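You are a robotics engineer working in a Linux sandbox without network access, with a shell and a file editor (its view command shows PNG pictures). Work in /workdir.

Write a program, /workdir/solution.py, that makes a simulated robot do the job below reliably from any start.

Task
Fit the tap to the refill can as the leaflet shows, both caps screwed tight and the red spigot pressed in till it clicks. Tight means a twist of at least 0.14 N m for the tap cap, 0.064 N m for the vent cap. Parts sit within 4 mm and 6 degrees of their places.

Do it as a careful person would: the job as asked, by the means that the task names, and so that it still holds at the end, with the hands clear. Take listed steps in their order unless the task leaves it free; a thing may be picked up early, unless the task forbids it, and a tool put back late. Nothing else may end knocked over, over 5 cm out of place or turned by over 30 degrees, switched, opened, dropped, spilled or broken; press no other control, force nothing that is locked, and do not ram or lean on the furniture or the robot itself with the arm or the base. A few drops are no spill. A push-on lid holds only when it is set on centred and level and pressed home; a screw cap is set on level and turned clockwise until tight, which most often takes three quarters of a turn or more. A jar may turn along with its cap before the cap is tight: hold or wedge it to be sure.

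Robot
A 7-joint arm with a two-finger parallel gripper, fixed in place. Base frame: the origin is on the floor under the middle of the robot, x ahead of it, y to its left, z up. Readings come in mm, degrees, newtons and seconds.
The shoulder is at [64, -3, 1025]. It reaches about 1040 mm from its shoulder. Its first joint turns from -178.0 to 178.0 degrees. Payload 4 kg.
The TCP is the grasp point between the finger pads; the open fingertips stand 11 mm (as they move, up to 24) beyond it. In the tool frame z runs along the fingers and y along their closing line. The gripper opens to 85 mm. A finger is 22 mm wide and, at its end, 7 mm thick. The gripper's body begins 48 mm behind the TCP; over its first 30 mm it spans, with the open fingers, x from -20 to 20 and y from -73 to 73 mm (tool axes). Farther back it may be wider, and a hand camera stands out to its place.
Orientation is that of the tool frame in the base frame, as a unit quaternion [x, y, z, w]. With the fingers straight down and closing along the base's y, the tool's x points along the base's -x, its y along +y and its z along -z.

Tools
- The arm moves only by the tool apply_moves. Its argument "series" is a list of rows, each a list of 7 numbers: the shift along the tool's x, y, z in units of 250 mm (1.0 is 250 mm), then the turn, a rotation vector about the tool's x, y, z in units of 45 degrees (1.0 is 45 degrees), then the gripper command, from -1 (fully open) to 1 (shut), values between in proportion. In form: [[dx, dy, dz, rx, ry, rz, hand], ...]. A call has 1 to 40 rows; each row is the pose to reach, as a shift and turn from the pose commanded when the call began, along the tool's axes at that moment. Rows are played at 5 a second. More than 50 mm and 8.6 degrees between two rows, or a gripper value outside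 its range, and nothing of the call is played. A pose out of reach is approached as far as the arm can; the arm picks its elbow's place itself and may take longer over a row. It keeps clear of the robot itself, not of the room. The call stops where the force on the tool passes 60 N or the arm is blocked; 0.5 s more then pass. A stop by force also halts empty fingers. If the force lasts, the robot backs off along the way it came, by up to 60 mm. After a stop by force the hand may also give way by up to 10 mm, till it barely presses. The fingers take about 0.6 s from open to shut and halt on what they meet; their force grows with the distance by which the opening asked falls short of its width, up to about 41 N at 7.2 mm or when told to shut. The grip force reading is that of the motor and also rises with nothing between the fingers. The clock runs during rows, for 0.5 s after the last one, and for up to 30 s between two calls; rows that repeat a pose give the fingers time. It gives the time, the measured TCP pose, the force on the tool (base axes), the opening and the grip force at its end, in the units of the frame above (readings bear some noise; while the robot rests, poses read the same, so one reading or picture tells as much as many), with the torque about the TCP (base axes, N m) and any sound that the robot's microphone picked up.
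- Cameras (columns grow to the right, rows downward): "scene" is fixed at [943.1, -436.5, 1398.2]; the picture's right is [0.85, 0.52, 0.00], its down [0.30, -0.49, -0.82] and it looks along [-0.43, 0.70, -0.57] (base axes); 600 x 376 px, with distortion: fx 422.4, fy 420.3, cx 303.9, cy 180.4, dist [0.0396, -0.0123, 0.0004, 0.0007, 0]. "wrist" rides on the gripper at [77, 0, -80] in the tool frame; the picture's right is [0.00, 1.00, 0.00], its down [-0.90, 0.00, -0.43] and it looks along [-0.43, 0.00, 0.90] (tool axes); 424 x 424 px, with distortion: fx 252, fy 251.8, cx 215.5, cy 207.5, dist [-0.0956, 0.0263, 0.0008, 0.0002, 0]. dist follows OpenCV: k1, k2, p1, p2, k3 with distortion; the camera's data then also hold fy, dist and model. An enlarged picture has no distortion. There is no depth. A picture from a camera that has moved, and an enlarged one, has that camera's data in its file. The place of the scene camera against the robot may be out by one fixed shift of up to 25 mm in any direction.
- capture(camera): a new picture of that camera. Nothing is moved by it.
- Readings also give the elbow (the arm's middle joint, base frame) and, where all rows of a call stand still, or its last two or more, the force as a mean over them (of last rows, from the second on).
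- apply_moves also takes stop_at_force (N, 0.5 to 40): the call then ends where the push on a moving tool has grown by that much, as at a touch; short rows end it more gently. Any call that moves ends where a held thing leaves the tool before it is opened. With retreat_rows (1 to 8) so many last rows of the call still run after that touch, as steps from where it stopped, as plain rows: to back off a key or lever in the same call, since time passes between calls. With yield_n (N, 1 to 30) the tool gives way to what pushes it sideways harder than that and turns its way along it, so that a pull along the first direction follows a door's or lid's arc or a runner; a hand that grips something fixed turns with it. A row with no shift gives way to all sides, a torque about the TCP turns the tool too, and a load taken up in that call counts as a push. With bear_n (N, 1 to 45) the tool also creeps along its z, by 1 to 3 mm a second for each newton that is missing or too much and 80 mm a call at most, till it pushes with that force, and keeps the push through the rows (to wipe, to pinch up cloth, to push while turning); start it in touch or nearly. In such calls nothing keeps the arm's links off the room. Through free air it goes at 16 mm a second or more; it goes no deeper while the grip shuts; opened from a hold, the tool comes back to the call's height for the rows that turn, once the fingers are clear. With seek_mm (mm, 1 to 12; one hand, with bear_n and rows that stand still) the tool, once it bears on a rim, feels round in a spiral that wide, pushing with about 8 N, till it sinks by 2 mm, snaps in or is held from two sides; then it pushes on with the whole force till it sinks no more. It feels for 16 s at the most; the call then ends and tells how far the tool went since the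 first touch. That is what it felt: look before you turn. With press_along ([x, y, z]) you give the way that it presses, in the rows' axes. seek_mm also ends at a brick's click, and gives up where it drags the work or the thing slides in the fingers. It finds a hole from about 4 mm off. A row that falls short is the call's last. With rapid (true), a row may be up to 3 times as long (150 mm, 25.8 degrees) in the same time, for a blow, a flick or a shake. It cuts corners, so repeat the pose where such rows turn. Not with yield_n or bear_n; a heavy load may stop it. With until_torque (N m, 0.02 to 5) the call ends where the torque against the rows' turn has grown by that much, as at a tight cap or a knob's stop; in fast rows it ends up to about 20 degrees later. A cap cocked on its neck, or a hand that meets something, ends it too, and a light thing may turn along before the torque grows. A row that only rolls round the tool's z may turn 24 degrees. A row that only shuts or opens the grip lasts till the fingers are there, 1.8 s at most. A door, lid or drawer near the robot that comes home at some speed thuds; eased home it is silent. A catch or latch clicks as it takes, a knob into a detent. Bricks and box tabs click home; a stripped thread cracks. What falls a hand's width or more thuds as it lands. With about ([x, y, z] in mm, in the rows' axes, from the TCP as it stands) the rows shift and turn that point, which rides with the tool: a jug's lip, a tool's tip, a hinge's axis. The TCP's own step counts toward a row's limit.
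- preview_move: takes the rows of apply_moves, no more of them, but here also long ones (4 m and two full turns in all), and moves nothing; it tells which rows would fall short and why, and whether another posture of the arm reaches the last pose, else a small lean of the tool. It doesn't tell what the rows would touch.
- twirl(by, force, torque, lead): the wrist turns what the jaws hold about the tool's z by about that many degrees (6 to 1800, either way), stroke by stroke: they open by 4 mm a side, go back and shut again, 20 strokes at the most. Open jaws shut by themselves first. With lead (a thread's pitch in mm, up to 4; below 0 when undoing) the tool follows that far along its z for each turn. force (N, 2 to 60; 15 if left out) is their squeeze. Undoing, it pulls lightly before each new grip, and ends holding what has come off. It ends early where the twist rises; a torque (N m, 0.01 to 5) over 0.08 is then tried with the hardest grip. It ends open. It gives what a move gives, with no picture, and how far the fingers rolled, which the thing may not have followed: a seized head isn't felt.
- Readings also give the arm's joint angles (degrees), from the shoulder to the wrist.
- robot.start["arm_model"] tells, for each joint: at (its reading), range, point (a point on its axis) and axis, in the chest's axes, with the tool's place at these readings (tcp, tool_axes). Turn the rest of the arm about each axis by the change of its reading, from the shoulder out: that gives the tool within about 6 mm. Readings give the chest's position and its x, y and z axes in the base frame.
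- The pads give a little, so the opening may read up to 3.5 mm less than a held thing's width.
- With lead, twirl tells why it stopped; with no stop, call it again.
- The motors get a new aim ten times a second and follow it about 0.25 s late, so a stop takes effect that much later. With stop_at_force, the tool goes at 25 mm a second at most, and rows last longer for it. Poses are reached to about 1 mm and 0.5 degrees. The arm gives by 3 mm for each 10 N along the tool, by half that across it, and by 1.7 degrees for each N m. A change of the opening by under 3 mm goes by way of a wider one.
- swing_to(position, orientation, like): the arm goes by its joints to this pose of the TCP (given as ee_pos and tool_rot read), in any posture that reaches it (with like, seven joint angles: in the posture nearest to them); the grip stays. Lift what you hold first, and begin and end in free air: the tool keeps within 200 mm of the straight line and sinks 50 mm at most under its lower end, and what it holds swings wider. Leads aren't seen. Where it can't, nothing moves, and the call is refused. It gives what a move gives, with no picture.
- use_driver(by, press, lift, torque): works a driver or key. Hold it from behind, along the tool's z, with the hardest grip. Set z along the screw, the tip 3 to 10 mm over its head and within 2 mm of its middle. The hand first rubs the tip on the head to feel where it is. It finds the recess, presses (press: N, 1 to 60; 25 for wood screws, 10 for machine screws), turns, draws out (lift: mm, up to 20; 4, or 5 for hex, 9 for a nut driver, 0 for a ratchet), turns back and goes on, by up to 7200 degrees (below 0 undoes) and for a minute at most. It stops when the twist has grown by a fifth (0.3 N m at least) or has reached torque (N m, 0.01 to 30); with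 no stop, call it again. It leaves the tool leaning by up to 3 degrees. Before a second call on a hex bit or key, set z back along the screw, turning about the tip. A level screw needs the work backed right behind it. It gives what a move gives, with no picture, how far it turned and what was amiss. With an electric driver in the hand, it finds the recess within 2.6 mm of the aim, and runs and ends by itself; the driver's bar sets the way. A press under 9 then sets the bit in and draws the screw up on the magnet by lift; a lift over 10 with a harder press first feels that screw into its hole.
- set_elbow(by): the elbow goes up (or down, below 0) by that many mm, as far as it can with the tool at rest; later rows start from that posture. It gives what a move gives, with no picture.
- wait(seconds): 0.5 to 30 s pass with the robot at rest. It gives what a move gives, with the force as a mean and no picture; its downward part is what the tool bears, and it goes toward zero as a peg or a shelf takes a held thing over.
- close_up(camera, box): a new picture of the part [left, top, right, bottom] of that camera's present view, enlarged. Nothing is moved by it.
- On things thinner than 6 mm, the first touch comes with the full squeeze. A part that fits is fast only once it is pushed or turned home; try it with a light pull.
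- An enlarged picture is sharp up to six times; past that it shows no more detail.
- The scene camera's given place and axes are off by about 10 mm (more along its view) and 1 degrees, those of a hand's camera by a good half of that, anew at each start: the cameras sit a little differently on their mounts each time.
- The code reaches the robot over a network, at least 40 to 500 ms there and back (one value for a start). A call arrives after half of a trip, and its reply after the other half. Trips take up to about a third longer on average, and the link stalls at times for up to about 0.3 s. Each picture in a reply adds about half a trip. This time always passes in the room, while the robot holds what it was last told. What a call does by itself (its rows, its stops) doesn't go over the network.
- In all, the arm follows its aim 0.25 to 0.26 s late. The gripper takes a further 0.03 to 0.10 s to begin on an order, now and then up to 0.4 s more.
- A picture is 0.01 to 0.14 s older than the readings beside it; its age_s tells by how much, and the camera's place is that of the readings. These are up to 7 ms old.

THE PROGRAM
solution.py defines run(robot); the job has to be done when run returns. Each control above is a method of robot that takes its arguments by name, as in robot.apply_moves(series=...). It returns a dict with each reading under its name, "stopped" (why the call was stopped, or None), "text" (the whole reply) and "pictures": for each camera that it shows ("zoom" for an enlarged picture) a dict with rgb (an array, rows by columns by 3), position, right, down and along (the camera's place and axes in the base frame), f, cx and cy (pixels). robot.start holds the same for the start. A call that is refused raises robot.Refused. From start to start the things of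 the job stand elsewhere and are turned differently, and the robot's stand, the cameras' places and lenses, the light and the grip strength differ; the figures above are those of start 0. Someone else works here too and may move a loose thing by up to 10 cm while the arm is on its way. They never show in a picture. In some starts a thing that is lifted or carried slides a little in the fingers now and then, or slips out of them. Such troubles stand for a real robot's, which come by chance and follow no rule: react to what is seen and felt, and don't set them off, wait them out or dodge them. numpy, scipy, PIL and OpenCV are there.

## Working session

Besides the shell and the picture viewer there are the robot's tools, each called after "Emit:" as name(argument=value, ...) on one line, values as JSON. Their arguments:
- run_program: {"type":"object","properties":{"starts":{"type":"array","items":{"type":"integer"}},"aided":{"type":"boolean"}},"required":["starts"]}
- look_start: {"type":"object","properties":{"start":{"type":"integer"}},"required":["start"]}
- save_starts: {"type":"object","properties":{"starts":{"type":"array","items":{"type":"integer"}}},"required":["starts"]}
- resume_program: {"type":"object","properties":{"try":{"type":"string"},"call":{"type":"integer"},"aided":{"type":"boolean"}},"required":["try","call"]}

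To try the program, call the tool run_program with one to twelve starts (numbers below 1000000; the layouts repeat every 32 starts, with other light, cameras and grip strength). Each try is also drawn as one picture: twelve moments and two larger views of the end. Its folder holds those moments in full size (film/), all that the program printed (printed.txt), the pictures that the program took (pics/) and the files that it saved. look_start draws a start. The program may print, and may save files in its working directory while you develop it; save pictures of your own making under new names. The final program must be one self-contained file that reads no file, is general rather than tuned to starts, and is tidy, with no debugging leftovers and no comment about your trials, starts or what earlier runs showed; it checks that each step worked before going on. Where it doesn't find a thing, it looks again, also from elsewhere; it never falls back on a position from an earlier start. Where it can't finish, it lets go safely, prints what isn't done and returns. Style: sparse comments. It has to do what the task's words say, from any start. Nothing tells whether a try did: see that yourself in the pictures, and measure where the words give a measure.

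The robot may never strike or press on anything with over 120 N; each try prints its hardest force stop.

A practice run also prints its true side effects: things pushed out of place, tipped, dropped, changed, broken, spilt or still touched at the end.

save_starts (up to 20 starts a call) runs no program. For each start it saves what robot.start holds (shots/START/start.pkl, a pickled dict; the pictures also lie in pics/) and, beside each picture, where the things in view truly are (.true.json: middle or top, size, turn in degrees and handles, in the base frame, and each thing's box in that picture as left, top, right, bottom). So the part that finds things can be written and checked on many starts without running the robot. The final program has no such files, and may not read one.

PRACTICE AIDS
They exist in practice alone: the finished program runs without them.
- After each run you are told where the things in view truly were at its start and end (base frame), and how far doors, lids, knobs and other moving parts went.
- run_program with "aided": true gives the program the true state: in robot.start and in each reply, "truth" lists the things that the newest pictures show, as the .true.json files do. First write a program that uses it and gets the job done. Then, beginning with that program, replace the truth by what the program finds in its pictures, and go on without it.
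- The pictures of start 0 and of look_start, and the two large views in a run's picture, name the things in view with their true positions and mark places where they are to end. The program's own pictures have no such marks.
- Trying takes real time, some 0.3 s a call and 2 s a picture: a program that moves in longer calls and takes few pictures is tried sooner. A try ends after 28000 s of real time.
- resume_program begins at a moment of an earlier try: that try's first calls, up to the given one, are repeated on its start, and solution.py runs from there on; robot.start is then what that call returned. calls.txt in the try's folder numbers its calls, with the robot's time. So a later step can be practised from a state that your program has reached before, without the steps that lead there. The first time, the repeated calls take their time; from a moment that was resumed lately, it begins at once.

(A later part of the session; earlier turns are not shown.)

```bash
cd /workdir; cat src/70_fit.py; cat src/90_run.py; cat e26.py
```

```text
# ---------------------------------------------------------------- the job

ON, OFF = -1, 1  # the ways in which a cap turns, seen from above


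def seats_at(pose, period=0):
    """A seat in all its turns, each with a cost for how far that turn shows."""
    return {seat: period and min(abs(wrap(seat.yaw - pose.yaw, period)) / 2.5, 12) for seat in spun(pose)}


class Job(Bench):
    def over_neck(self, direction, height, width):
        """The tool's pose over the big neck with its fingertips at that height, closing along about that heading."""
        for lean, aside, half in itertools.product(both_ways(SLIGHT), (0, 20, -20, 45, -45, 90), (0, 180)):
            tool = Pose(self.can.p) @ grasp(height + 4, height, width, direction + aside + half, lean)
            if self.clearance(tool, 50, [*NECKS, *self.fitted], Z * 40) > 2:
                return tool
        raise Trouble("the neck is out of reach")

    def centre_on_neck(self, direction):
        """Closes the fingers lightly round the neck's rim, which lines up what lies on it."""
        arm, tool = self.arm, self.over_neck(direction, NECK_TOP - 3, 47)
        arm.preset(62)
        if not arm.settle(tool.shifted(Z * 25)):
            return
        if arm.line(tool, step=5, stop_at_force=4):
            arm.grip(44)
            note("  centred", arm.width, arm.force)  # DEV
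            arm.grip(62)
        arm.line(tool.shifted(Z * 25), step=15)

    def pat_ring(self, direction):
        arm, tool = self.arm, self.over_neck(direction, RING.seat.p[2] + RING.height, 36)
        arm.preset(36)
        if arm.settle(tool.shifted(Z * 12)):
            arm.line(tool.shifted(-3 * Z), step=2, stop_at_force=5)
            note("  patted", arm.pose.p - tool.p, arm.force)  # DEV
            arm.rise(25)

    def fit_strainer(self):
        for _ in range(4):
            self.fetch(STRAINER, seats_at(STRAINER.seat))
            self.release()
            for tries in range(3):
                place = self.examine(STRAINER, self.can @ STRAINER.seat)
                if place is None or place.tilt > 3 or abs(place.p[2] - STRAINER.seat.p[2]) > 2.5:
                    break
                off = place(FLANGE.middle)[:2]
                if np.linalg.norm(off) < (1.0, 1.2, 2.5)[tries]:
                    return
                self.centre_on_neck(heading(off) + self.can.yaw)
        raise Trouble("the strainer does not sit in the neck")

    def fit_ring(self):
        for _ in range(4):
            collar = self.fitted[STRAINER](Z * STRAINER.height) * [1, 1, 0]
            seat = self.fetch(RING, seats_at(RING.seat.shifted(collar)))
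            self.release()
            for tries in range(4):
                place = self.examine(RING, self.can @ seat)
                off = np.linalg.norm(place.p[:2]) if place else np.inf
                flat = off < 6 and place.tilt < 2 and place.p[2] < RING.seat.p[2] + 0.9
                if flat and off < (1.6, 2, 3, 3)[tries]:
                    return
                if off > 6 or tries == 3:
                    break
                direction = self.can.yaw + heading(place.p if flat else place.axis)
                self.centre_on_neck(direction)
                if not flat:
                    self.pat_ring(direction)
        raise Trouble("the sealing ring does not sit on the strainer")

    def on_neck(self, cap):
        """The held cap's place on the can, as the hand tells it."""
        place = self.can.inv() @ self.arm.carried
        return Pose([*cap.seat.p[:2], place.p[2]], turn(Z, place.yaw))

    def free_turn(self, cap, way=ON):
        """How far the hand can turn the held cap that way."""
        if not (self.arm.load and self.arm.holds()) or self.arm.hold.lean > 40:
            return 0
        place, hold = self.can.inv() @ self.arm.carried, self.arm.hold
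        return next((by - 5 for by in range(5, 330, 5)
                     if self.seat_cost(cap, hold, place.turned(turn(Z, way * by))) == np.inf), 325)

    def twist(self):
        """The torque that the hand puts on the held cap, clockwise."""
        arm = self.arm
        return arm.torque[2] + np.cross(arm.pose.p - arm.carried.p, arm.force)[2] / 1000

    def roll_cap(self, by, step, press, way=ON, **options):
        """Turns the held cap while bearing on it; gives how far it went."""
        arm, start = self.arm, self.arm.pose
        n = int(np.ceil(by / step))
        for first in range(0, n, 38):
            axis = (arm.aim @ arm.load[1]).p
            steps = np.arange(1, min(n - first, 38) + 1) * by / n
            poses = [arm.aim.turned(turn(Z, way * a), axis) for a in steps]
            if press:
                poses.append(poses[-1])
                options.update(bear_n=press, press_along=(-Z @ arm.aim.R).tolist())
            if not arm.play(poses, **options):
                break
        went = (way * (heading(arm.pose.R[:, 1]) - heading(start.R[:, 1])) + 15) % 360 - 15
        note("  rolled", round(went), "of", round(by), (self.can.inv() @ arm.carried).p, "yaw", round((self.can.inv() @ arm.carried).yaw), "T", round(self.twist(), 2), arm.force, arm.width, "J", arm.joints[[2, 6]], "STOP" if arm.stopped else "")  # DEV
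        return went

    def let_go(self, cap):
        if self.arm.load:
            place = self.on_neck(cap)
            self.release(cap.height + 8)
            self.set_fitted(cap, self.can @ place.shifted(Z * max(0, cap.seat.p[2] - place.p[2])))

    def turning_hold(self, cap, place, way):
        """The hold from which the hand can turn the cap farthest that way, or None."""
        best, grip = (0, None), cap.grips[0]
        for lean in both_ways(SLIGHT):
            holds = [grasp(grip.pinch, grip.lowest, cap.hold(grip, 0, 0).width, spin, lean) for spin in range(0, 360, 6)]
            fits = [self.seat_cost(cap, hold, place) < np.inf for hold in holds]
            for k, hold in enumerate(holds):
                run = 6 * next((n for n in range(50) if not fits[(k + way * n) % 60]), 50) - 6
                merit = run * (1 - abs(lean) / 60)
                if merit > best[0] and fits[(k - way) % 60] and cap.hold(grip, 6 * k, lean):
                    best = merit, hold
            if best[0] > 90:
                break
        return best[1]

    def regrip(self, cap, way=ON):
        """Lets go of a cap on its neck and takes it anew; tells whether that worked."""
        arm = self.arm
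        self.let_go(cap)
        for attempt in range(2):
            if attempt:
                self.measure_can()
                if not self.examine(cap, self.room.things[cap]):
                    return False
            place = self.fitted[cap]
            off = place.p - cap.seat.p
            if np.linalg.norm(off[:2]) > 5 or off[2] > cap.thread + 4.5 or place.tilt > 15:
                return False
            place = Pose([*cap.seat.p[:2], place.p[2]], turn(Z, place.yaw))
            hold = self.turning_hold(cap, place, way)
            if hold is None:
                raise Trouble(f"the hand cannot turn the {cap.name}")
            above = (self.can @ place @ hold).shifted(Z * (cap.height + 8))
            arm.preset(hold.width + SPARE)
            if not (arm.travel(above) and arm.settle(above)):
                continue
            can = self.sight(CAN)
            if can and np.linalg.norm(can(place.p) - self.can(place.p)) < 4:
                self.set_can(can)
            elif attempt == 0:
                continue
            view = self.eyes.snap((self.can @ place)(cap.middle), cap.radius + 14)
            tries = [fit(cap, start, [view], [(4, False), (3, False)] + FINE, UPRIGHT[2:])
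                     for start in spun(self.can @ place, (0, -12, 12) if cap.period else (0,))]
            seen = max([refine(cap, self.can @ place, [view], UPRIGHT[2:]), *tries], key=lambda p: support(cap, p, [view], inner=True))
            mark([view], cap, seen)  # DEV
            note("  regrip lean", round(hold.lean), self.can.local(seen.p) - place.p, round(wrap(seen.yaw - self.can.yaw - place.yaw), 1), round(support(cap, seen, [view]), 2), round(share(cap, seen, [view]), 2))  # DEV
            check = fit(cap, seen, [view], FINE, SLIDE[:2])
            note("   check", check.p - seen.p, round(support(cap, check, [view]), 2))  # DEV
            off = (self.can @ place).inv() @ check
            if not (shows(cap, check, [view], 0.75) and np.linalg.norm(off.p) < 5 and (abs(off.yaw) < 10 or not cap.period)):
                if attempt == 0:
                    continue
                seen = self.can @ place
            tool = Pose(seen.p, self.can.R @ place.R) @ hold
            arm.settle(Pose([*tool.p[:2], arm.aim.p[2] - 3], tool.R))
            if arm.line(tool, step=8, stop_at_force=6) or arm.pose.p[2] - tool.p[2] < 3:
                arm.grip(0)
                del self.fitted[cap], self.room.things[cap]
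                arm.load = cap, arm.pose.inv() @ seen
                return arm.holds() and -3.6 < arm.width - hold.width < 1.6
            arm.line(above, step=15)
        return False

    def can_turned(self):
        """How far the can has turned along since it was last sighted."""
        before = self.can.yaw
        self.set_can(self.sight(CAN) or self.can)
        return wrap(before - self.can.yaw)

    def firm_press(self):
        """A push that holds the can down through the cap without sliding the pads down it."""
        return max(0.4 * self.arm.reply["gripper_force"], 2)

    def tighten_cap(self):
        """Turns on in small steps till the twist is far over tight, or stays over it while the pads slip."""
        press, twists = self.firm_press(), []
        for step in range(1, 37):
            if self.free_turn(CAP) < 5 and not self.regrip(CAP):
                return False
            self.roll_cap(3, 1.5, press)
            twists.append(self.twist() / CAP.tight)
            firm = np.flatnonzero(np.array(twists) > 1.6)
            if twists[-1] > 4 or step > 1 and min(twists[-2:]) > 2.5 or twists[-1] > 1.6 and len(firm) >= 4 and np.ptp(firm) >= 8:
                return True
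            if step % 4 == 0:
                if self.can_turned() > 4:
                    if np.median(twists[-4:]) > 2:
                        return True
                    press = min(press + 8, 34)
                elif max(twists[-4:]) < 0.7:
                    return False
        return False

    def tighten_vent(self):
        """Turns on till the pads slip round the small cap, and ends while they push it clockwise."""
        twists = []
        for step in range(1, 41):
            if self.free_turn(VENT) < 10 and not self.regrip(VENT):
                return False
            self.roll_cap(6, 3, 0)
            twists.append(self.twist() / VENT.tight)
            firm = np.flatnonzero(np.array(twists) > 1.7)
            if twists[-1] > 1.7 and len(firm) >= 4 and (np.ptp(firm) >= 8 or self.can_turned() > 4):
                return True
            if step >= 6 and max(twists[-6:]) < 1:
                return False
        return False

    def drive(self, cap):
        """Screws on a cap that stands on its neck; tells whether it came tight."""
        arm, turned, stalls = self.arm, 0, 0
        while turned < cap.turn + 540 and stalls < 5:
            if self.free_turn(cap) < 10 and not self.regrip(cap):
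                return False
            left = 360 * (self.on_neck(cap).p[2] - cap.seat.p[2] - 1) / cap.PITCH
            went = self.roll_cap(max(min(self.free_turn(cap), max(left, 36)), 5), 4, 8 if left > 36 else 12,
                                 until_torque=cap.tight + 0.07)
            turned += went
            height = self.on_neck(cap).p[2] - cap.seat.p[2]
            if not arm.holds() or turned > 450 and height > cap.thread - 1.5:
                return False
            if arm.stopped or left <= 36 and self.can_turned() > 4:
                stalls += 1
                if height < 3 and (self.tighten_cap() if cap is CAP else self.tighten_vent()):
                    note("TURNED", turned)  # DEV
                    return True
                self.let_go(cap)
            elif went < 3:
                stalls += 1
                self.let_go(cap)
        return False

    def unscrew(self, cap):
        """Turns a tight cap back till it lifts off its neck; tells whether it did."""
        arm, turned, whole = self.arm, 0, cap.turn + 30
        while turned < whole + 120 and (self.free_turn(cap, OFF) >= 10 or self.regrip(cap, OFF)):
            by, press = (36, self.firm_press()) if turned < 30 else (max(whole - turned, 30), 2)
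            turned += max(self.roll_cap(np.clip(self.free_turn(cap, OFF), 5, by), 4, press, OFF), 10)
            if turned > whole - 10 and (self.free_turn(cap) >= 90 or self.regrip(cap)):
                if arm.line(arm.aim.shifted(Z * cap.lift), step=4, stop_at_force=8):
                    return True
        return False

    def screw(self, cap):
        # The cap is set on turned back by what its thread takes, so that it ends as the leaflet shows.
        top = cap.seat @ Pose(Z * cap.thread, turn(Z, cap.turn))
        arm, seats, standing, resets = self.arm, seats_at(top, cap.period), False, 3
        self.measure_can()
        for tries in range(8):
            if not standing:
                self.fetch(cap, seats, fussy=True)
            if arm.load:
                arm.grip(0)
            tight = self.drive(cap)
            self.let_go(cap)
            self.measure_can()
            place = self.examine(cap, self.room.things[cap])
            # A cap that has not sunk may be caught by the thread all the same, so it gets a second try.
            standing = place and place.tilt < 4 and place.p[2] < top.p[2] + (-1.5 if tries % 2 else 1)
            if tight and standing and np.linalg.norm(place.p - cap.seat.p) < 2:
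                if not cap.period or abs(place.yaw) < 5:
                    return
                if not resets or tries > 4:
                    return print(f"Not done: the spout stays {abs(place.yaw):.0f} degrees off its place.")
                resets -= 1
                note("RESET", place.yaw)  # DEV
                if self.unscrew(cap) and not (self.inspect() and self.deliver(cap, seats)):
                    standing = False
                    self.put_down(seats) if arm.holds() else self.lost()
        raise Trouble(f"the {cap.name} does not come tight")

    def clicked(self):
        return "click" in self.arm.heard or "snap" in self.arm.heard

    def fit_spigot(self):
        arm, fast = self.arm, False
        for tries in range(5):
            cap = self.fitted[CAP]
            home = Pose(cap(SPIGOT.seat.p - CAP.seat.p), turn(Z, cap.yaw))
            seats = seats_at(home.shifted(14 * Z), SPIGOT.period)
            arm.heard = ""
            seat = self.fetch(SPIGOT, seats)
            # With its wing well across, it is left standing loosely in the bore and taken anew.
            if seats[seat] < 4 or tries:
                self.lower(self.can @ seat.shifted(-14 * Z))
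                for force in (15, 25, 35):
                    if arm.holds() and not fast:
                        self.press(force)
                        fast = self.clicked()
                if arm.holds() and not fast:
                    light_pull = float(np.clip(arm.force[2] + 4, 4, 40))
                    fast = not arm.line(arm.aim.shifted(Z * 14), step=1, stop_at_force=light_pull)
            self.release()
            place = self.examine(SPIGOT, self.can @ seat.shifted(-14 * Z))
            if (fast or self.clicked()) and place and place.tilt < 4 and np.linalg.norm((place.p - home.p) * [0.5, 0.5, 1]) < 2:
                return
            fast = False
        raise Trouble("the spigot does not click in")

    def withdraw(self):
        """Lets go of what is held and takes the hand clear."""
        arm = self.arm
        if arm.load and arm.holds():
            part = arm.load[0]
            off = self.can.local(arm.carried.p) - part.seat.p
            self.release(60) if np.linalg.norm(off[:2]) < 4 and off[2] < 12 else self.put_down()
        arm.load = None
        arm.preset(85)
        arm.travel(self.home)


def run(robot):
    robot = Counted(robot)  # DEV
    job = Job(robot)
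    steps = [("finding the can and the parts", job.survey), ("the strainer in the neck", job.fit_strainer),
             ("the sealing ring on the strainer", job.fit_ring), ("the tap cap screwed tight", lambda: job.screw(CAP)),
             ("the spigot pressed in", job.fit_spigot), ("the vent cap screwed tight", lambda: job.screw(VENT))]
    try:
        while steps:
            steps[0][1]()
            steps.pop(0)
        print("The tap is fitted.")
    except Exception as trouble:
        import traceback; traceback.print_exc(file=_OUT)  # DEV
        print(f"Stopped: {trouble}. Not done: {'; '.join(name for name, _ in steps)}.")
    finally:  # DEV
        dump()  # DEV
    try:
        job.withdraw()
    except Exception as trouble:
        print(f"The hand could not be taken clear: {trouble}")
# dev: a cap gets caught in its thread while it is lined up
_sight=Bench.sight
_S={}
def sight(self,model):
    arm=self.arm;part=arm.load and arm.load[0]
    seen=_sight(self,model)
    if part in _S['catch'] and _sys._getframe(1).f_code.co_name=='hover' and seen and np.linalg.norm(seen.p-self.can.p)<2:
        place=self.can.inv()@arm.carried
        if np.linalg.norm((place.p-part.seat.p)[:2])<1.6 and self.free_turn(part)>=40:
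            _S['catch'].remove(part);up=arm.aim
            self.lower(self.can@part.seat.shifted(Z*part.thread),beyond=5)
            self.roll_cap(min(self.free_turn(part),110),6,6)
            note('!! INJECTED CATCH',part.name)
            arm.rise(14)
            arm.load=part,arm.load[1].shifted(np.array([2.5,0,0]))
    return seen
Bench.sight=sight
_init=Job.__init__
def init(self,robot):
    _init(self,robot);k=int(abs(sum(robot.start['ee_pos']))*10)%3
    _S.update(catch=[[CAP],[CAP,VENT],[]][k]);note('catch',k)
Job.__init__=init
```

```bash
cd /workdir; grep -v -E "travel|attune" runs/049_start48/notes.txt | cut -c1-220 | sed -n 1,200p | awk 'NR>35' | head -130
```

```text
[54] can [467.95 500.31 739.34] -105.49 sup [0.96, 0.98, 0.88]
[70]   recognise strainer [749.31 131.16 770.81] tilt 0.5 yaw 6 sup 0.96 ov 0.94 sh 0.95
[70]   holds 163 0.2
[70] pick strainer lean 0 w 47 tool lean 0 leeway 1.0 roll 128
[78]   hover [-0.35  0.6   0.  ] 0.92 0.91
[82]   gripped 46.4 12.7 [-0.26  0.13  0.13]
[84]   in hand [-0.   -0.26  1.05] [ 0.4   0.25 -0.02] 0.96 0.92 0.91 46.4
[84] carry 14 [(35, 39), (61, 91), (53, 87), (44, 69), (38, 62), (37, 47), (31, 40), (33, 41), (35, 53), (36, 59)]
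[98]   in hand [ 0.05  0.01 -0.07] [0.13 0.07 0.16] 1.0 0.93 0.87 46.4
[98]   target [-0.07  0.53  0.  ] 0.04 0.9 0.89
[106]   lowered [-0.27 -0.23  0.77] 0.1 [-0.1  0.2  0.7] False
[124] examine strainer [ -0.39   0.29 131.58] tilt 0.4 yaw 1.3 0.91 0.96
[140]   recognise sealing ring [629.28  89.2  763.87] tilt 1.3 yaw 5 sup 0.95 ov 0.76 sh 0.98
[140]   holds 447 2.8
[140] pick sealing ring lean 0 w 46 tool lean 1 leeway 1.0 roll 93
[149]   hover [0.07 0.82 0.  ] 0.68 0.91
[153]   gripped 45.6 13.1 [ 0.   -0.08  0.31]
[155]   in hand [ 0.52 -0.09  0.97] [1.28 0.18 0.07] 0.71 0.82 0.95 45.6
[155] carry 14 [(30, 47), (49, 72), (40, 65), (33, 53), (30, 46), (29, 43), (34, 30), (32, 28), (32, 36), (30, 45), (31, 43)]
[169]   in hand [-0.48 -0.02  0.32] [ 0.13  0.16 -0.03] 0.77 0.84 0.96 45.6
[169]   target [0.15 0.82 0.  ] 0.03 0.95 0.78
[175]   lowered [ 0.05 -0.4   0.34] 0.4 [-0.6 -0.4  0.9] False
[189] examine sealing ring [ -0.65  -0.4  169.16] tilt 0.8 yaw -75.8 0.94 0.94
[201] can [468.18 500.56 739.56] -105.54 sup [0.96, 0.98, 0.93]
[215]   recognise tap cap [558.64 288.3  764.42] tilt 0.2 yaw -51 sup 0.91 ov 0.94 sh 0.93
[215]   holds 74 0.4
[215] pick tap cap lean 0 w 57 tool lean 0 leeway 1.0 roll 54
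[221]   hover [0.51 0.5  0.  ] 0.85 0.83
[226]   gripped 56.4 21.7 [-0.09 -0.04 -0.15]
[228]   in hand [0.23 0.78 0.54] [ 0.11  0.76 -0.11] 0.97 0.77 0.79 56.4
[228] carry 14 [(21, 24), (37, 57), (32, 51), (25, 40), (21, 28), (20, 24), (26, 22), (21, 21), (22, 22), (22, 27), (23, 31)]
[239]   in hand [ 0.   -0.04 -0.09] [ 0.14 -0.26  1.1 ] 0.97 0.8 0.7 56.4
[239]   target [-0.08 -0.31  0.  ] 0.03 0.87 0.76
[247]   lowered [-0.15 -0.12 -0.72] 0.3 [0.1 0.3 0.9] False
[252]   rolled 110 of 110 [  0.46  -0.12 160.93] yaw -78 T -0.02 [-1.2 -0.8  6.1] 56.4 J [ 37.5 -84.6] 
[252] !! INJECTED CATCH tap cap
[254] carry 5 [(22, 1), (22, 3), (22, 2), (22, 2), (22, 3)]
[262]   in hand [-2.44  0.06  0.24] [0.33 1.53 0.48] 0.92 0.77 0.7 55.9
[262]   target [-0.66 -1.59  0.  ] 0.01 0.9 0.75
[266]   in hand [-0.6   0.03  0.33] [ -1.91   0.61 -54.14] 0.97 0.82 0.71 55.9
[266]   target [-0.3  -1.31  0.  ] 0.07 0.87 0.75
[266] carry 5 [(13, 0), (17, 15), (15, 9), (15, 9), (17, 16)]
[276]   in hand [-0.1   0.04  0.18] [ -0.46   0.37 -11.56] 0.98 0.78 0.68 55.9
[276]   target [-0.67 -0.66  0.  ] -0.11 0.8 0.6
[283]   in hand [ 0.24 -0.02 -0.2 ] [ -0.64   0.16 -15.05] 0.95 0.75 0.73 55.9
[283]   target [-0.63 -1.07  0.  ] -0.16 0.79 0.58
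[291]   lowered [ 0.89 -0.66 -0.94] 0.2 [-0.1 -0.7  0.1] False
[299]   rolled 105 of 105 [  0.81  -0.63 161.02] yaw -57 T 0.01 [-3.1 -1.8  6.3] 55.9 J [  43.6 -139.9] 
[316]   target [-0.37 -0.25  0.  ] 0.08 0.97 0.82
[316]   regrip lean 0 [ 0.    0.   -0.18] 19.7 0.99 0.88
[316]    check [-0.09 -0.03  0.  ] 0.99
[329] can [467.67 499.79 739.86] -105.6 sup [0.95, 0.95, 0.97]
[344] examine tap cap [ -0.22  -0.18 161.16] tilt 0.0 yaw -41.5 0.82 0.84
[355]   target [0.16 0.3  0.  ] 0.01 0.89 0.86
[355]   regrip lean 0 [ 0.    0.   -1.07] 20.8 0.93 0.89
[355]    check [-0.14 -0.11  0.  ] 0.97
[382]   rolled 275 of 275 [  0.02  -0.19 157.27] yaw 44 T 0.02 [-0.4 -1.4  6.9] 56.8 J [  35.8 -141.8] 
[399]   target [-0.24  0.61  0.  ] 0.02 0.86 0.89
[399]   regrip lean 0 [ 0.    0.   -0.88] 2.2 0.6 0.88
[399]    check [-0.02 -0.59  0.  ] 0.94
[423] can [467.67 499.78 739.83] -105.54 sup [0.96, 0.93, 0.97]
[438] examine tap cap [ -0.29  -0.05 157.29] tilt 0.0 yaw 59.9 0.9 0.85
[447]   target [-0.2   1.05  0.  ] -0.02 0.83 0.9
[447]   regrip lean 0 [ 0.    0.   -1.05] 14.0 0.56 0.86
[447]    check [-0.06 -0.58  0.  ] 0.84
[461] can [467.74 499.68 739.64] -105.55 sup [0.98, 0.93, 0.96]
[474] examine tap cap [ -0.19  -0.06 157.3 ] tilt 0.1 yaw 59.8 0.89 0.84
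[484]   target [-0.28  0.62  0.  ] 0.02 0.92 0.9
[484]   regrip lean 0 [ 0.    0.   -0.32] -20.4 0.92 0.88
[484]    check [-0.05 -0.18  0.  ] 0.95
[511] can [467.7  499.34 739.81] -105.56 sup [0.96, 0.94, 0.94]
[524] examine tap cap [ -0.38  -0.22 157.19] tilt 0.1 yaw 50.3 0.9 0.85
[530]   target [-0.18  0.91  0.  ] 0.11 0.84 0.91
[530]   regrip lean 0 [ 0.    0.   -0.62] -0.0 0.78 0.88
[530]    check [-0.04 -0.45  0.  ] 0.91
[553] can [467.53 499.53 739.47] -105.54 sup [0.93, 0.94, 0.91]
[567] examine tap cap [ -0.05  -0.06 157.88] tilt 0.1 yaw 49.6 0.85 0.83
[575]   target [-1.09  1.03  0.  ] -0.17 0.68 0.89
[575]   regrip lean 0 [ 0.    0.   -0.51] -8.8 0.37 0.87
[575]    check [-0.23 -1.02  0.  ] 0.91
[598] can [467.39 499.59 739.95] -105.43 sup [0.93, 0.92, 0.95]
[612] examine tap cap [ -0.18  -0.12 157.38] tilt 0.1 yaw 27.4 0.88 0.84
[619]   target [-0.14  0.21  0.  ] 0.0 0.83 0.9
[619]   regrip lean 0 [ 0.    0.   -0.83] 13.6 0.89 0.88
[619]    check [-0.07 -0.36  0.  ] 0.93
[632] can [467.36 499.56 739.73] -105.44 sup [0.97, 0.95, 0.99]
[646] examine tap cap [ -0.08   0.05 157.55] tilt 0.1 yaw 51.4 0.88 0.84
[655]   target [0.09 0.82 0.  ] -0.03 0.85 0.9
[655]   regrip lean 0 [ 0.    0.   -0.99] -10.7 0.79 0.88
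[655]    check [-0.07 -0.43  0.  ] 0.95
[679] can [467.31 499.56 739.74] -105.38 sup [0.95, 0.94, 0.99]
[695] examine tap cap [ -0.14  -0.07 157.43] tilt 0.1 yaw 63.9 0.85 0.85
[706]   target [-0.06  0.77  0.  ] 0.01 0.85 0.91
[706]   regrip lean 0 [ 0.    0.   -0.72] 13.7 0.58 0.86
[706]    check [-0.02 -0.56  0.  ] 0.84
[720] can [467.36 499.53 739.46] -105.38 sup [0.96, 0.93, 0.93]
[734] examine tap cap [ -0.31  -0.13 157.74] tilt 0.0 yaw 48.6 0.89 0.84
[742]   target [-0.16  0.82  0.  ] 0.05 0.9 0.9
[742]   regrip lean 0 [ 0.    0.   -0.87] -0.9 0.88 0.88
[742]    check [-0.04 -0.3   0.  ] 0.94
[768] can [467.27 499.61 739.68] -105.34 sup [0.97, 0.97, 0.95]
[782] examine tap cap [ -0.24  -0.21 157.83] tilt 0.0 yaw 32.8 0.83 0.84
[788]   target [-0.09  0.25  0.  ] -0.01 0.9 0.9
[788]   regrip lean 0 [ 0.   0.  -1.1] 13.3 0.88 0.88
[788]    check [-0.08 -0.27  0.  ] 0.91
[801] can [467.33 499.62 739.42] -105.35 sup [0.97, 0.94, 0.98]
[815] examine tap cap [ -0.13  -0.25 157.68] tilt 0.1 yaw 54.6 0.9 0.84
[827]   target [-0.22  0.48  0.  ] 0.04 0.89 0.91
[827]   regrip lean 0 [ 0.    0.   -0.85] -9.5 0.85 0.88
[827]    check [-0.04 -0.32  0.  ] 0.93
[853] can [467.25 499.39 740.01] -105.29 sup [0.95, 0.95, 0.98]
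[868] examine tap cap [ -0.33  -0.3  157.07] tilt 0.1 yaw 60.8 0.89 0.85
[878]   target [-0.08  1.05  0.  ] -0.05 0.71 0.9
[878]   regrip lean 0 [ 0.    0.   -1.38] -11.8 0.36 0.88
[878]    check [ 0.02 -0.9   0.  ] 0.92
[892] can [467.35 499.43 739.75] -105.32 sup [0.97, 0.93, 0.94]
[905] examine tap cap [ -0.28  -0.24 157.51] tilt 0.0 yaw 46.3 0.89 0.84
[913]   target [-0.22  0.58  0.  ] -0.03 0.83 0.9
[913]   regrip lean 0 [ 0.    0.   -1.12] -8.2 0.68 0.88
[913]    check [-0.07 -0.49  0.  ] 0.94
[937] can [467.19 499.54 739.5 ] -105.28 sup [0.94, 0.93, 0.96]
[951] examine tap cap [  0.06  -0.18 157.94] tilt 0.1 yaw 22.1 0.88 0.84
Traceback (most recent call last):
  File "solution.py", line 2283, in run
    steps[0][1]()
    ~~~~~~~~~~~^^
  File "solution.py", line 2279, in <lambda>
    ("the sealing ring on the strainer", job.fit_ring), ("the tap cap screwed tight", lambda: job.screw(CAP)),
                                                                                              ~~~~~~~~~^^^^^
  File "solution.py", line 2211, in screw
```

```bash
cd /workdir; cat src/60_job.py
```

```text
# ---------------------------------------------------------------- finding and handling the parts

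class Bench:
    """Keeps track of the things on the table, and carries parts."""
    SWEEP = [(-55, 520, (0.1, 0), -80, 0), (-35, 470, (0.35, 0.35), -60, 50), (-15, 520, (0.1, 0), -10, 0),
             (5, 480, (0.2, -0.4), 40, 40), (30, 500, (0.05, 0), 90, 0), (0, 430, (0.55, 0), 130, 60),
             (-30, 540, (0, -0.1), 100, 20)]

    def __init__(self, robot):
        self.robot, self.room = robot, Room()
        self.arm = Arm(robot, self.room)
        self.eyes = Eyes(robot, self.arm, self.room)
        self.guesses, self.last_seen, self.fitted = {}, {}, {}
        self.spots, self.failed_picks = [], []
        self.home = self.taken_from = self.arm.pose

    @property
    def can(self):
        return self.room.things[CAN]

    def set_can(self, pose):
        self.room.things[CAN] = pose
        self.room.things.update({part: pose @ place for part, place in self.fitted.items()})

    def set_fitted(self, part, pose):
        self.fitted[part] = self.can.inv() @ pose
        self.room.things[part] = pose

    def sweep(self, bearing):
        return [self.eyes.overview(bearing + aside, *rest) for aside, *rest in self.SWEEP]

    def survey(self):
        """Calibrates the hand camera and maps the table."""
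        rough = guess_can([View(self.robot.start["pictures"]["scene"])])
        bearings = ([] if rough is None else [heading(rough - self.arm.shoulder)]) + [0, 60, -60, 115, -115]
        for bearing in bearings:
            views = self.sweep(bearing)
            mount, points = calibrate(views)
            if mount:
                self.eyes.mount = mount
                for view in views:
                    view.pose = view.given @ mount
                can = find_can(views)
                if can:
                    break
        else:
            raise Trouble("the can was not found")
        room = self.room
        self.set_can(can)
        room.table = can.p[2]
        leaflet = find_leaflet(points, can, views)
        if leaflet:
            room.things[LEAFLET] = leaflet
        plan = Plan(views, room)
        board = plan.board()
        if board:
            room.things[BOARD] = board
        for part in PARTS:
            self.expect(part, plan.candidates(part))
        blue = plan.clutter("blue")
        blue = blue[np.linalg.norm(blue - self.last_seen.get(CAP, can.p), axis=1) > 120]
        clutter = np.vstack([plan.clutter("green"), blue])
        clutter = clutter[room.gap(clutter[:, None], table=False) > 30]
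        room.clutter = cKDTree(clutter) if len(clutter) else None
        self.spots = plan.spots()
        room.edge = near_edge(self.spots, self.arm.shoulder)
        self.measure_can()

    def expect(self, part, points):
        self.guesses[part] = points
        if points:
            self.room.things[part] = Pose([*points[0][:2], max(self.room.table + 5, points[0][2] - 36)])
            self.last_seen[part] = points[0]

    def bare(self, views):
        """Blinds the pictures where fitted parts hide the can."""
        for view, part in itertools.product(views, self.fitted):
            view.blind |= grown(part.crown.mask(self.room.things[part], view), 2 * view.scale(self.can.p + CAN_TOP * Z))
        return views

    def measure_can(self):
        for attempt in range(4):
            if attempt:
                self.set_can(find_can(self.views_round(self.can((40, 0, 100)))) or self.can)
            views = self.bare(self.eyes.look(self.can((40, 0, 140)), 125, 3, distance=300, subject=CAN))
            can = self.eyes.attune(CAN, refine(CAN, self.can, views, UPRIGHT), views)
            can = fit(CAN, Pose(can.p, turn(Z, can.yaw)), views, FINE, UPRIGHT)
            mark(views, CAN, can)  # DEV
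            note("can", can.p, round(can.yaw, 2), "sup", [round(support(CAN, can, [v]), 2) for v in views])  # DEV
            if views and min(support(CAN, can, [view]) for view in views) > 0.55:
                self.set_can(can)
                self.room.table = can.p[2]
                return
        raise Trouble("the can was not found")

    def views_round(self, point):
        return self.eyes.look(point, None, 3, distance=400, elevations=(60, 70, 80), subject=CAN)

    def views_by_can(self):
        """Wide pictures of the table on each side of the can."""
        sides = self.can([(-105, 0, 0), (40, 120, 0), (215, 0, 0), (40, -120, 0)])
        return [view for side in sides for view in self.eyes.look(side, None, 1, distance=380, elevations=(60, 70, 80))]

    def study(self, part, point, before):
        """Close pictures of a place, and the part's pose in them or None; a part at their edge is looked at anew."""
        for _ in range(3):
            views = self.eyes.look(point, part.radius + 30, 3, subject=part, before=before)
            pose = views and recognise(part, point, views, self.room)
            if not pose or np.linalg.norm(pose(part.middle) - point) > 90:
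                break
            middle = np.maximum(pose(part.middle), [-np.inf, -np.inf, self.room.table + part.height / 3])
            if np.linalg.norm(middle - point) < 26 and self.room.admits(part, pose):
                return views, self.eyes.attune(part, pose, views)
            point, before = middle, views
        return views, None

    def locate(self, part):
        """The part's pose; it is looked for ever wider, and a poor likeness counts only after a whole sweep."""
        last = self.last_seen.get(part, self.can.p)
        bearing = heading(self.can.p - self.arm.shoulder)
        searches = [None, lambda: self.views_round(last), self.views_by_can,
                    *(functools.partial(self.sweep, bearing + aside) for aside in (0, -25, 35))]
        wide, tried, likeness, best = [], [], 0, None

        def visits(point):
            return [views for place, views in tried if np.linalg.norm(place - point) < 25]

        for stage, search in enumerate(searches):
            if search:
                wide = wide[-7:] + search()
                self.expect(part, Plan(wide, self.room).candidates(part) if wide else [])
            ranked = sorted(enumerate(self.guesses[part]), key=lambda pair: pair[0] + 2.5 * len(visits(pair[1])))
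            for point in [point for _, point in ranked if len(visits(point)) < 2][:3]:
                views, pose = self.study(part, point, sum(visits(point), []))
                tried.append((point, views))
                if pose and rating(part, pose, views) > likeness:
                    likeness, best = rating(part, pose, views), pose
                if likeness > 1.05:
                    break
            if likeness > 1.05 or best and stage >= 3:
                self.expect(part, [best(part.middle)])
                self.room.things[part] = best
                return best
        raise Trouble(f"the {part.name} was not found")

    def examine(self, part, pose):
        """The place of a part on the can, measured from three sides, or None where it isn't there."""
        model = part.crown
        views = self.eyes.look(pose(model.middle), model.radius + 16, 3, distance=210, elevations=(45, 55, 65), subject=part)

        def merit(p):
            return support(model, p, views) + share(model, p, views)

        best = max((fit(model, start, views, stages + FINE) for stages in ([], [(4, True), (3, True), (2, True)])
                    for start in spun(pose, (0, -15, 15) if part.period else (0,))), key=merit)
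        if support(model, best, views) < 0.6:
            best = max([best] + [refine(model, pose.shifted(Z * up), views) for up in (0, 6, 12)], key=merit)
        mark(views, model, best)  # DEV
        note("examine", part.name, self.can.local(best.p), "tilt", round(best.tilt, 1), "yaw", round(wrap(best.yaw - self.can.yaw), 1), round(support(model, best, views), 2), round(share(model, best, views), 2))  # DEV
        self.fitted.pop(part, None)
        if shows(model, best, views, 0.72):
            best = self.eyes.attune(model, best, views)
        else:
            best = self.study(part, pose(part.middle), views)[1]
        if not best:
            return None
        self.expect(part, [best(part.middle)])
        if 1.8 < np.linalg.norm((self.can.local(best.p) - part.seat.p)[:2]) < 40:
            self.measure_can()
        if best.tilt > 25 or np.linalg.norm((self.can.local(best.p) - part.seat.p)[:2]) > 9:
            return None
        self.set_fitted(part, best)
        return self.fitted[part]

    def clearance(self, tool, width, without, back, leeway=1.0):
        """The hand's distance from the room there and on its way in; -inf where it is out of reach."""
        poses = [tool.shifted(back * t) for t in (0, 0.3, 0.6, 1)]
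        if not (self.arm.reaches(poses[0]) and self.arm.reaches(poses[-1])):
            return -np.inf
        points = np.vstack([tool(hand_points(width))] + [pose(hand_points(width + SPARE * leeway)) for pose in poses])
        return (self.room.gap(points[:, None], without) - leeway * np.tile(margins(width), 5)).min()

    def pick_cost(self, part, pose, hold):
        """How awkward that hold is on the table; inf where the hand cannot be there."""
        tool = pose @ hold
        without = [part, STRAINER, *NECKS] if part in self.fitted else [part]
        gap = self.clearance(tool, hold.width, without, -tool.axis * 50, hold.leeway)
        if tool.axis[2] > -0.3 or gap < 4 * hold.leeway - 4.5:
            return np.inf
        failed = sum(np.linalg.norm(q.p - tool.p) < 25 and abs(q.R[:, 1] @ tool.R[:, 1]) > 0.85 for q in self.failed_picks)
        return (180 - tool.tilt) / 14 + max(0, 6 - gap) ** 2 / 8 + self.arm.strain(tool) + 5 * failed

    def seat_cost(self, part, hold, seat):
        """How awkward it is to hold the part at that place on the can; inf where the hand cannot be there."""
        tool = self.can @ seat @ hold
        gap = self.clearance(tool, hold.width, [part, STRAINER, RING, *NECKS], Z * 50)
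        if gap < 1.5:
            return np.inf
        return hold.lean / 14 + max(0, 15 - gap) / 5 + self.arm.strain(tool)

    def best_seat(self, part, hold, seats):
        """The least cost, and its seat, among seats that each have a cost of their own."""
        def cost(seat):
            total = seats[seat] + self.seat_cost(part, hold, seat)
            if total < np.inf and isinstance(part, Cap):
                total += 2 * (self.seat_cost(part, hold, spun(seat, [-60])[0]) == np.inf)
            return total

        return min(((cost(seat), seat) for seat in seats), key=lambda pair: pair[0])

    def choose_hold(self, part, pose, seats):
        """The best hold that leads to a seat, else the one that suits laying the part down anew; and which it is."""
        for leeway in (1.0, 0.5):
            holds = {Hold(h.p, h.R, h.width, leeway): extra for h, extra in part.holds.items() if (pose.R @ h.axis)[2] < -0.3}
            options = [(extra + self.pick_cost(part, pose, hold), hold) for hold, extra in holds.items()]
            options = sorted((pair for pair in options if pair[0] < np.inf), key=lambda pair: pair[0] + pair[1].lean / 14)
            if options:
                break
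        best = np.inf, None
        for cost, hold in options[:80]:
            if cost + hold.lean / 14 < best[0] and hold.lean <= 90:
                total = cost + self.best_seat(part, hold, seats)[0]
                best = (total, hold) if total < best[0] else best
        note("  holds", len(options), round(best[0], 1))  # DEV
        if best[1]:
            return best[1], True

        def outlook(pair):
            return pair[0] + min([angle(R[2], Z) / 9 for R in part.ways_to_lay(pair[1])], default=25)

        return min(options, key=outlook, default=(0, None))[1], False

    def pick(self, part, pose, hold):
        """Takes the part up; tells whether that worked."""
        arm, tool, opening = self.arm, pose @ hold, hold.width + SPARE * hold.leeway
        depth = (tool.local(pose(part.points))[:, 2]).min()
        back = tool.shifted(-tool.axis * (tip(hold.width) - depth + 14))
        rise = 45 if part in self.fitted or part is SPIGOT and pose.tilt < 30 else 18
        model = part.crown if self.fitted.pop(part, None) else part
        note("pick", part.name, "lean", round(hold.lean), "w", hold.width, "tool lean", round(180 - tool.tilt), "leeway", hold.leeway, "roll", round(arm.roll(tool)))  # DEV
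        arm.preset(opening)
        if not (arm.travel(back) and arm.settle(back)):
            return False
        view = self.eyes.snap(pose(model.middle), model.radius + 14)
        seen = fit(model, pose, [view], FINE, SLIDE[:2])
        mark([view], model, seen)  # DEV
        note("  hover", seen.p - pose.p, round(support(model, seen, [view]), 2), round(share(model, seen, [view]), 2))  # DEV
        if not shows(model, seen, [view]) or np.linalg.norm(seen.p - pose.p) > 2.5:
            return False
        if arm.line(tool, step=8, stop_at_force=5) or np.linalg.norm(arm.pose.p - tool.p) < 2.5:
            arm.grip(hold.width - part.squeeze)
            note("  gripped", arm.width, arm.reply["gripper_force"], arm.force)  # DEV
            if part is SPIGOT and 6 < arm.width < 11 and hold.lean <= 90 and abs(hold.R[2, 1]) < 0.5:
                # A slanting wing rolls up flat between the pads.
                pose, hold = pose @ Pose(R=turn(Z, wrap(heading(hold.R[:, 1]) - 90, 180))), Hold(hold.p, hold.R, 8)
            if arm.holds() and -11 < arm.width - hold.width < 6:
                arm.load, self.taken_from = (part, arm.pose.inv() @ pose), arm.pose
                del self.room.things[part]
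                if arm.line(arm.aim.shifted(Z * rise), step=9, stop_at_force=9) or not arm.holds():
                    return True
                self.room.things[part], arm.load = pose, None
            arm.grip(opening)
        self.failed_picks.append(tool)
        arm.line(back, step=15)
        return False

    def inspect(self):
        """Measures how the part sits in the fingers; tells whether it is still there."""
        arm = self.arm
        if not arm.holds():
            return False
        part, held = arm.load
        view = self.eyes.snap(arm.pose(held(part.middle)), part.radius + 14, at_load=True)
        before = view.tool @ held

        def merit(p):
            off_centre = max(0, abs(view.tool.local(p(part.middle))[1]) - 2.2)
            slid = np.linalg.norm(p(part.middle) - before(part.middle)) + angle(p.axis, before.axis) / 4
            return support(part, p, [view], inner=True) - 0.15 * off_centre - 0.03 * max(0, slid - 2)

        pose = fit(part, before, [view], FINE, anchor=0.5)
        pinch, centre, across = view.tool(Z * (tip(arm.width) - 6)), before, view.tool.R[:, 1]
        down = unit(across * across[2] - Z + 1e-3 * view.tool.axis)
        for _ in range(3):
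            if merit(pose) > 0.8:
                break
            starts = [centre.turned(turn(across, swing), pinch).shifted(down * slide)
< truncated lines 290-304 >
...e picture, from where the hand is, of the can or of its tap cap; or None."""
        pose = self.room.things[model]
        if model is CAN:
            views = self.bare([self.eyes.snap()])
            seen = refine(CAN, pose, views, ON_TABLE)
        else:
            views = [self.eyes.snap(pose(model.middle), model.radius + 15)]
            seen = fit(model, pose, views, [(3, False)] + FINE, SLIDE[:2])
        mark(views, model, seen)  # DEV
        note("  target", seen.p - pose.p, round(seen.yaw - pose.yaw, 2), round(support(model, seen, views), 2), round(share(model, seen, views), 2))  # DEV
        if not shows(model, seen, views):
            return None
        return seen if model is CAN else self.can.shifted(seen.p - pose.p)

    def carry(self, goal):
        """Takes the held part to the tool's goal; in case it falls, low and away from the table's edge and other parts."""
        arm = self.arm
        others = [self.last_seen[part][:2] for part in PARTS if part in self.room.things and part not in self.fitted]

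        def risk(poses):
            path = np.array([pose(arm.load[1].p) for pose in poses])
            brink = np.exp(np.minimum(self.room.beyond(path), 150) / 70)
            lengths = np.linalg.norm(np.diff(path, axis=0), axis=1)
            over = sum(ramp(np.linalg.norm(path[:, :2] - other, axis=1), 65, 35) for other in others)
            return lengths @ ((path[:, 2] - self.room.table + 30) * (0.3 + brink) + 120 * over)[1:]

        start, end = arm.carried.p, goal(arm.load[1].p)
        aside = np.cross(Z, unit(end - start))
        vias = [*end + circle(160, 0, n=12), *((start + end) / 2 + aside * by for by in (-90, -50, 50, 90))]
        vias = [end, *(via for via in vias if self.room.beyond(via) < 25
                       and np.linalg.norm((via - start)[:2]) < np.linalg.norm((end - start)[:2]) + 120)]
        ways = [poses for poses in (arm.low_route(goal, via) for via in vias) if poses]
        note("carry", len(vias), [(len(w), round(risk(w) / 1000)) for w in ways])  # DEV
        arm.follow(min(ways, key=risk) if ways else arm.lowest_route(goal))

    def snagged(self):
        """Whether the held part has met something; it is then lifted clear, or let go where it is caught."""
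        arm = self.arm
        if not (arm.holds() and arm.hindered()):
            return False
        note("!! snagged", arm.force, arm.stopped)  # DEV
        if arm.force[2] < -5 or not arm.line(arm.aim.shifted(Z * 40), step=5, stop_at_force=6) and arm.holds():
            self.press(2)
            if arm.holds() and arm.force[2] > 1:
                self.release(arm.load[0].height + 15)
        self.measure_can()
        return True

    def hover(self, part, seats):
        """Brings the held part over its seat, lined up by sight; gives that seat, or None."""
        arm, seat, measured = self.arm, None, False
        for tries in range(10):
            if seat is None or self.seat_cost(part, arm.hold, seat) == np.inf:
                cost, seat = self.best_seat(part, arm.hold, seats)
                if cost == np.inf:
                    return None
            goal = (self.can @ seat @ arm.hold).shifted(Z * part.lift)
            if np.linalg.norm(goal.p[:2] - arm.aim.p[:2]) > 25 or turn_between(goal, arm.aim) > 18:
                self.carry(goal)
            arrived = arm.holds() and not arm.hindered() and arm.settle(goal)
            if self.snagged() and arm.holds():
                seat = None
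                continue
            if not (arrived and self.inspect()):
                return None
            seen = self.sight(CAP if part is SPIGOT else CAN)
            moved = np.linalg.norm(seen(seat.p) - self.can(seat.p)) if seen else np.inf
            if moved > 4 and not measured or 6 < moved < np.inf:
                self.measure_can()
                measured, seat = True, None
                continue
            if part is SPIGOT and moved < 1.5:
                self.set_can(seen)
            error = (self.can @ seat).inv() @ arm.carried
            if np.linalg.norm(error.p[:2]) < 1.6 and error.tilt < 2.5 and (abs(error.yaw) < 2 or not part.period or tries > 3):
                return seat
        return None

    def lower(self, pose, force=4, beyond=3):
        """Lets the held part down to that pose; tells whether it touched."""
        arm = self.arm
        goal = Pose(pose.p - arm.aim.R @ arm.load[1].p, arm.aim.R)
        arm.line(Pose([*goal.p[:2], arm.aim.p[2] - 2], goal.R))
        near = goal.shifted(Z * min(3, arm.aim.p[2] - goal.p[2]))
        free = arm.play(between(arm.aim, near, 2.5) + between(near, goal.shifted(-beyond * Z), 0.6), stop_at_force=force)
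        note("  lowered", (pose.inv() @ arm.carried).p, round((pose.inv() @ arm.carried).tilt, 1), arm.force, free)  # DEV
        return not free

    def press(self, force, **options):
        arm = self.arm
        arm.play([arm.aim] * 6, bear_n=force, press_along=(-Z @ arm.aim.R).tolist(), **options)
        note("  press", force, options, self.can.local(arm.carried.p), arm.force, arm.heard, arm.reply["text"][:400] if options else "")  # DEV

    def deliver(self, part, seats):
        """Sets the held part on one of its seats, feeling for the way in where it meets a rim; gives that seat, or None."""
        def short():
            return self.can.local(arm.carried.p)[2] - seat.p[2] > part.slack

        arm = self.arm
        for _ in range(3):
            seat = self.hover(part, seats)
            if not seat:
                break
            self.lower(self.can @ seat, beyond=3 if part is RING else 5)
            if arm.holds() and short() and part is not RING:
                self.press(4, seek_mm=4)
            if not (arm.holds() and short()):
                return seat
            arm.rise(12)
        return None

    def release(self, rise=30):
        arm = self.arm
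        part, pose = arm.load[0], arm.carried
        self.expect(part, [pose(part.middle)])
        self.room.things[part] = pose
        arm.grip(min(arm.width + SPARE + 1, 85))
        arm.load = None
        arm.rise(rise)

    def free_spots(self, part, near):
        """Level places, apart from each other, with room for the part; the near, roomy and easily reached first."""
        rated, spots, rim = [], [], circle(part.radius + 3, 0, n=12)
        for spot in self.spots:
            spot = np.r_[spot[:2], self.room.table]
            if BOARD in self.room.things and (BOARD.solids[0].gap(self.room.things[BOARD].local(spot + rim + 5 * Z)) < 0).all():
                spot[2] += BOARD_TOP
            gap, reach = self.room.gap(spot + rim + 14 * Z, table=False), np.linalg.norm((spot - self.arm.shoulder)[:2])
            if gap > 10:
                rated.append((max(abs(reach - 560), 40) + np.linalg.norm((spot - near)[:2]) / 2 + max(0, 45 - gap) * 2
                              + max(0, self.room.beyond(spot) + 80), spot))
        for _, spot in sorted(rated, key=lambda pair: pair[0]):
            if len(spots) < 24 and all(np.linalg.norm(spot - other) > 35 for other in spots):
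                spots.append(spot)
        return spots

    def next_holds(self, part, R, seats):
        """The holds that are wanted on a part that is laid down so turned, where its heading matters."""
        if abs(R[2, 2]) < 0.35:
            hold = min(part.holds, key=lambda h: (R @ h.axis)[2] + abs(h.lean - 54) / 20 + 3 * abs(h.R[:, 1] @ R[2]))
            return [hold, flipped(hold)]
        if part is CAP and R[2, 2] > 0.9 and 0 < len(seats) < 6:
            return [min((h for h in part.holds if h.lean < 40), key=lambda h: self.best_seat(part, h, seats)[0])]
        return []

    def rests(self, seats):
        """Poses in which the held part can be laid on the table, the most upright first."""
        part, hold = self.arm.load[0], self.arm.hold
        spots = self.free_spots(part, self.arm.carried.p)
        ways = [(self.taken_from @ self.arm.load[1]).R, *part.ways_to_lay(hold)]
        for R in sorted(ways, key=lambda R: 0 if R[2, 2] > 0.9999 else 1 if abs(R[2, 2]) < 0.35 else 2):
            wanted, options = self.next_holds(part, R, seats), []
            for spot, yaw in itertools.product(spots, range(0, 360, 30)):
                pose = part.resting(turn(Z, yaw) @ R, spot)
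                cost = self.pick_cost(part, pose, hold)
                if cost < np.inf and wanted:
                    cost += min(20, *(self.pick_cost(part, pose, h) for h in wanted))
                options.append((cost + len(options) / 60, pose))
            yield from (pose for cost, pose in sorted(options, key=lambda pair: pair[0])[:24:12] if cost < np.inf)

    def put_down(self, seats=()):
        """Lays the held part on the table, else where it came from."""
        arm = self.arm
        part = arm.load[0]
        for pose in itertools.chain(self.rests(seats), [self.taken_from @ arm.load[1]]):
            note("put down", pose.p, round(pose.tilt), "tool lean", round(180 - (pose @ arm.hold).tilt))  # DEV
            self.carry((pose @ arm.hold).shifted(Z * 25))
            if self.snagged() and arm.holds():
                continue
            if not self.inspect():
                return self.lost()
            if arm.settle((pose @ arm.hold).shifted(Z * 25)):
                if self.lower(pose, force=3, beyond=5):
                    break
                arm.rise(28)
        else:
            arm.line(Pose([*arm.aim.p[:2], self.room.table], arm.aim.R), step=3, stop_at_force=3)
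        self.release(part.height + 15)

    def slides(self):
        """Curves along which the can follows its handle, stays on the table and meets nothing; the shortest first."""
        room, can = self.room, self.can
        foot = box((-30, 110), (-43, 43), [0])
        body = box(np.linspace(-42, 122, 21), np.linspace(-55, 55, 15), (10, 25, 134))
        body = np.vstack([body[CAN.solids[0].gap(body) < 0], HANDLE.points[::6]])
        table = ConvexHull(np.vstack([self.spots, can(foot)])[:, :2]).equations
        least = min(room.gap(can(body), [CAN, *self.fitted], table=False) - 5, 8)
        for by, swing in sorted(itertools.product(both_ways((0, 40, 80, 120, 160)), both_ways((0, 15, 30, 45, 65))),
                                key=lambda way: abs(way[0]) + 2 * abs(way[1]))[1:]:
            step = Pose((by / 12, 0, 0)).turned(turn(Z, swing / 12), 20 * X)
            path = list(itertools.accumulate([step] * 12, Pose.__matmul__, initial=can))
            if ((path[-1](foot)[:, :2] @ table[:, :2].T + table[:, 2]).max() < 30
                    and room.gap(np.array([q(body) for q in path]), [CAN, *self.fitted], table=False).min() > least):
                yield path

    def plan_slide(self, part, pose):
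        """The tool's poses that slide the can till the part can be taken and the necks are in reach; or None."""
        def at(can, measure):
            self.set_can(can)
            return measure()

        def handle_gaps():
            return [self.clearance(self.can @ hold, 17, [HANDLE], Z * 50) for hold in HANDLE_HOLDS]

        def part_holds():
            return [hold for hold in holds if self.pick_cost(part, pose, hold) < np.inf]

        def necks_free():
            return all(any(self.seat_cost(later, hold, later.seat) < 6 for hold in later.holds if hold.lean < 25)
                       for later in (CAP, SPIGOT, VENT) if later not in self.fitted)

        can, holds, plan = self.can, [hold for hold in part.holds if (pose.R @ hold.axis)[2] < -0.3], None
        holds = at(can.shifted(-500 * Z), part_holds)[::2]
        self.set_can(can)
        for path in list(self.slides()):
            gaps = np.min([at(q, handle_gaps) for q in path[::6]], axis=0)
            if gaps.max() > 1 and len(part_holds()) > len(holds) // 20 and necks_free():
                plan = [q @ HANDLE_HOLDS[(gaps > 1).argmax()] for q in path]
                break
        self.set_can(can)
        return plan

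    def make_room(self, part, pose):
        """Slides the can by its handle away from a part that lies too near it."""
        arm = self.arm
        self.measure_can()
        plan = self.plan_slide(part, pose)
        note("make room", plan and (plan[-1].p - plan[0].p, round(turn_between(plan[0], plan[-1])), round(180 - plan[0].tilt)))  # DEV
        arm.preset(17 + SPARE)
        if plan and arm.settle(plan[0].shifted(Z * 50)) and self.sight(CAN):
            if arm.line(plan[0], step=8, stop_at_force=5):
                arm.grip(0)
                if arm.holds():
                    arm.play([q for a, b in itertools.pairwise(plan) for q in between(a, b, 4)], stop_at_force=20)
                    self.set_can(arm.pose @ plan[0].inv() @ self.can)
                    note("  slid", arm.pose.p - plan[-1].p, arm.force, arm.width, self.can.p, round(self.can.yaw, 1))  # DEV
                arm.grip(17 + SPARE)
            arm.rise(50)
            self.measure_can()

    def lost(self):
        """Notes that the part has left the fingers."""
        arm = self.arm
        if arm.load:
            part = arm.load[0]
            self.guesses[part], self.last_seen[part] = [], np.r_[arm.carried.p[:2], self.room.table + 40]
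            arm.load = None
            arm.preset(60)

    def on_its_neck(self, part, pose):
        """Whether it is a cap that stands on its neck, where the thread may hold it."""
        if not isinstance(part, Cap) or pose.tilt > 4 or not -2 < pose.p[2] - self.room.table - part.seat.p[2] < part.thread + 1:
            return False
        self.measure_can()
        return bool(self.examine(part, pose))

    def fetch(self, part, seats, fussy=False):
        """Finds the part and sets it on one of its seats, which it gives; if fussy, on one of the best."""
        arm, misses, relaid = self.arm, 0, 0
        for _ in range(10):
            pose = self.room.things[part] if part in self.fitted else self.locate(part)
            if not part.period:
                pose = Pose(pose.p, turn(Z, heading(pose.axis)) @ turn(Y, pose.tilt))
            offered = {seat: cost for seat, cost in seats.items() if cost < 4 or relaid or not fussy}
            hold, direct = self.choose_hold(part, pose, offered)
            if hold is None:
                misses += 1
                if misses > 3:
                    raise Trouble(f"the {part.name} lies where the hand cannot take it")
                if part not in self.fitted:
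                    self.make_room(part, pose)
            elif self.pick(part, pose, hold):
                seat = self.inspect() and direct and self.deliver(part, offered)
                if seat:
                    return seat
                relaid += arm.holds() and pose.tilt < 45
                self.put_down(offered) if arm.holds() else self.lost()
            elif self.on_its_neck(part, pose):
                return self.fitted[part]
        raise Trouble(f"the {part.name} could not be brought to the can")
```

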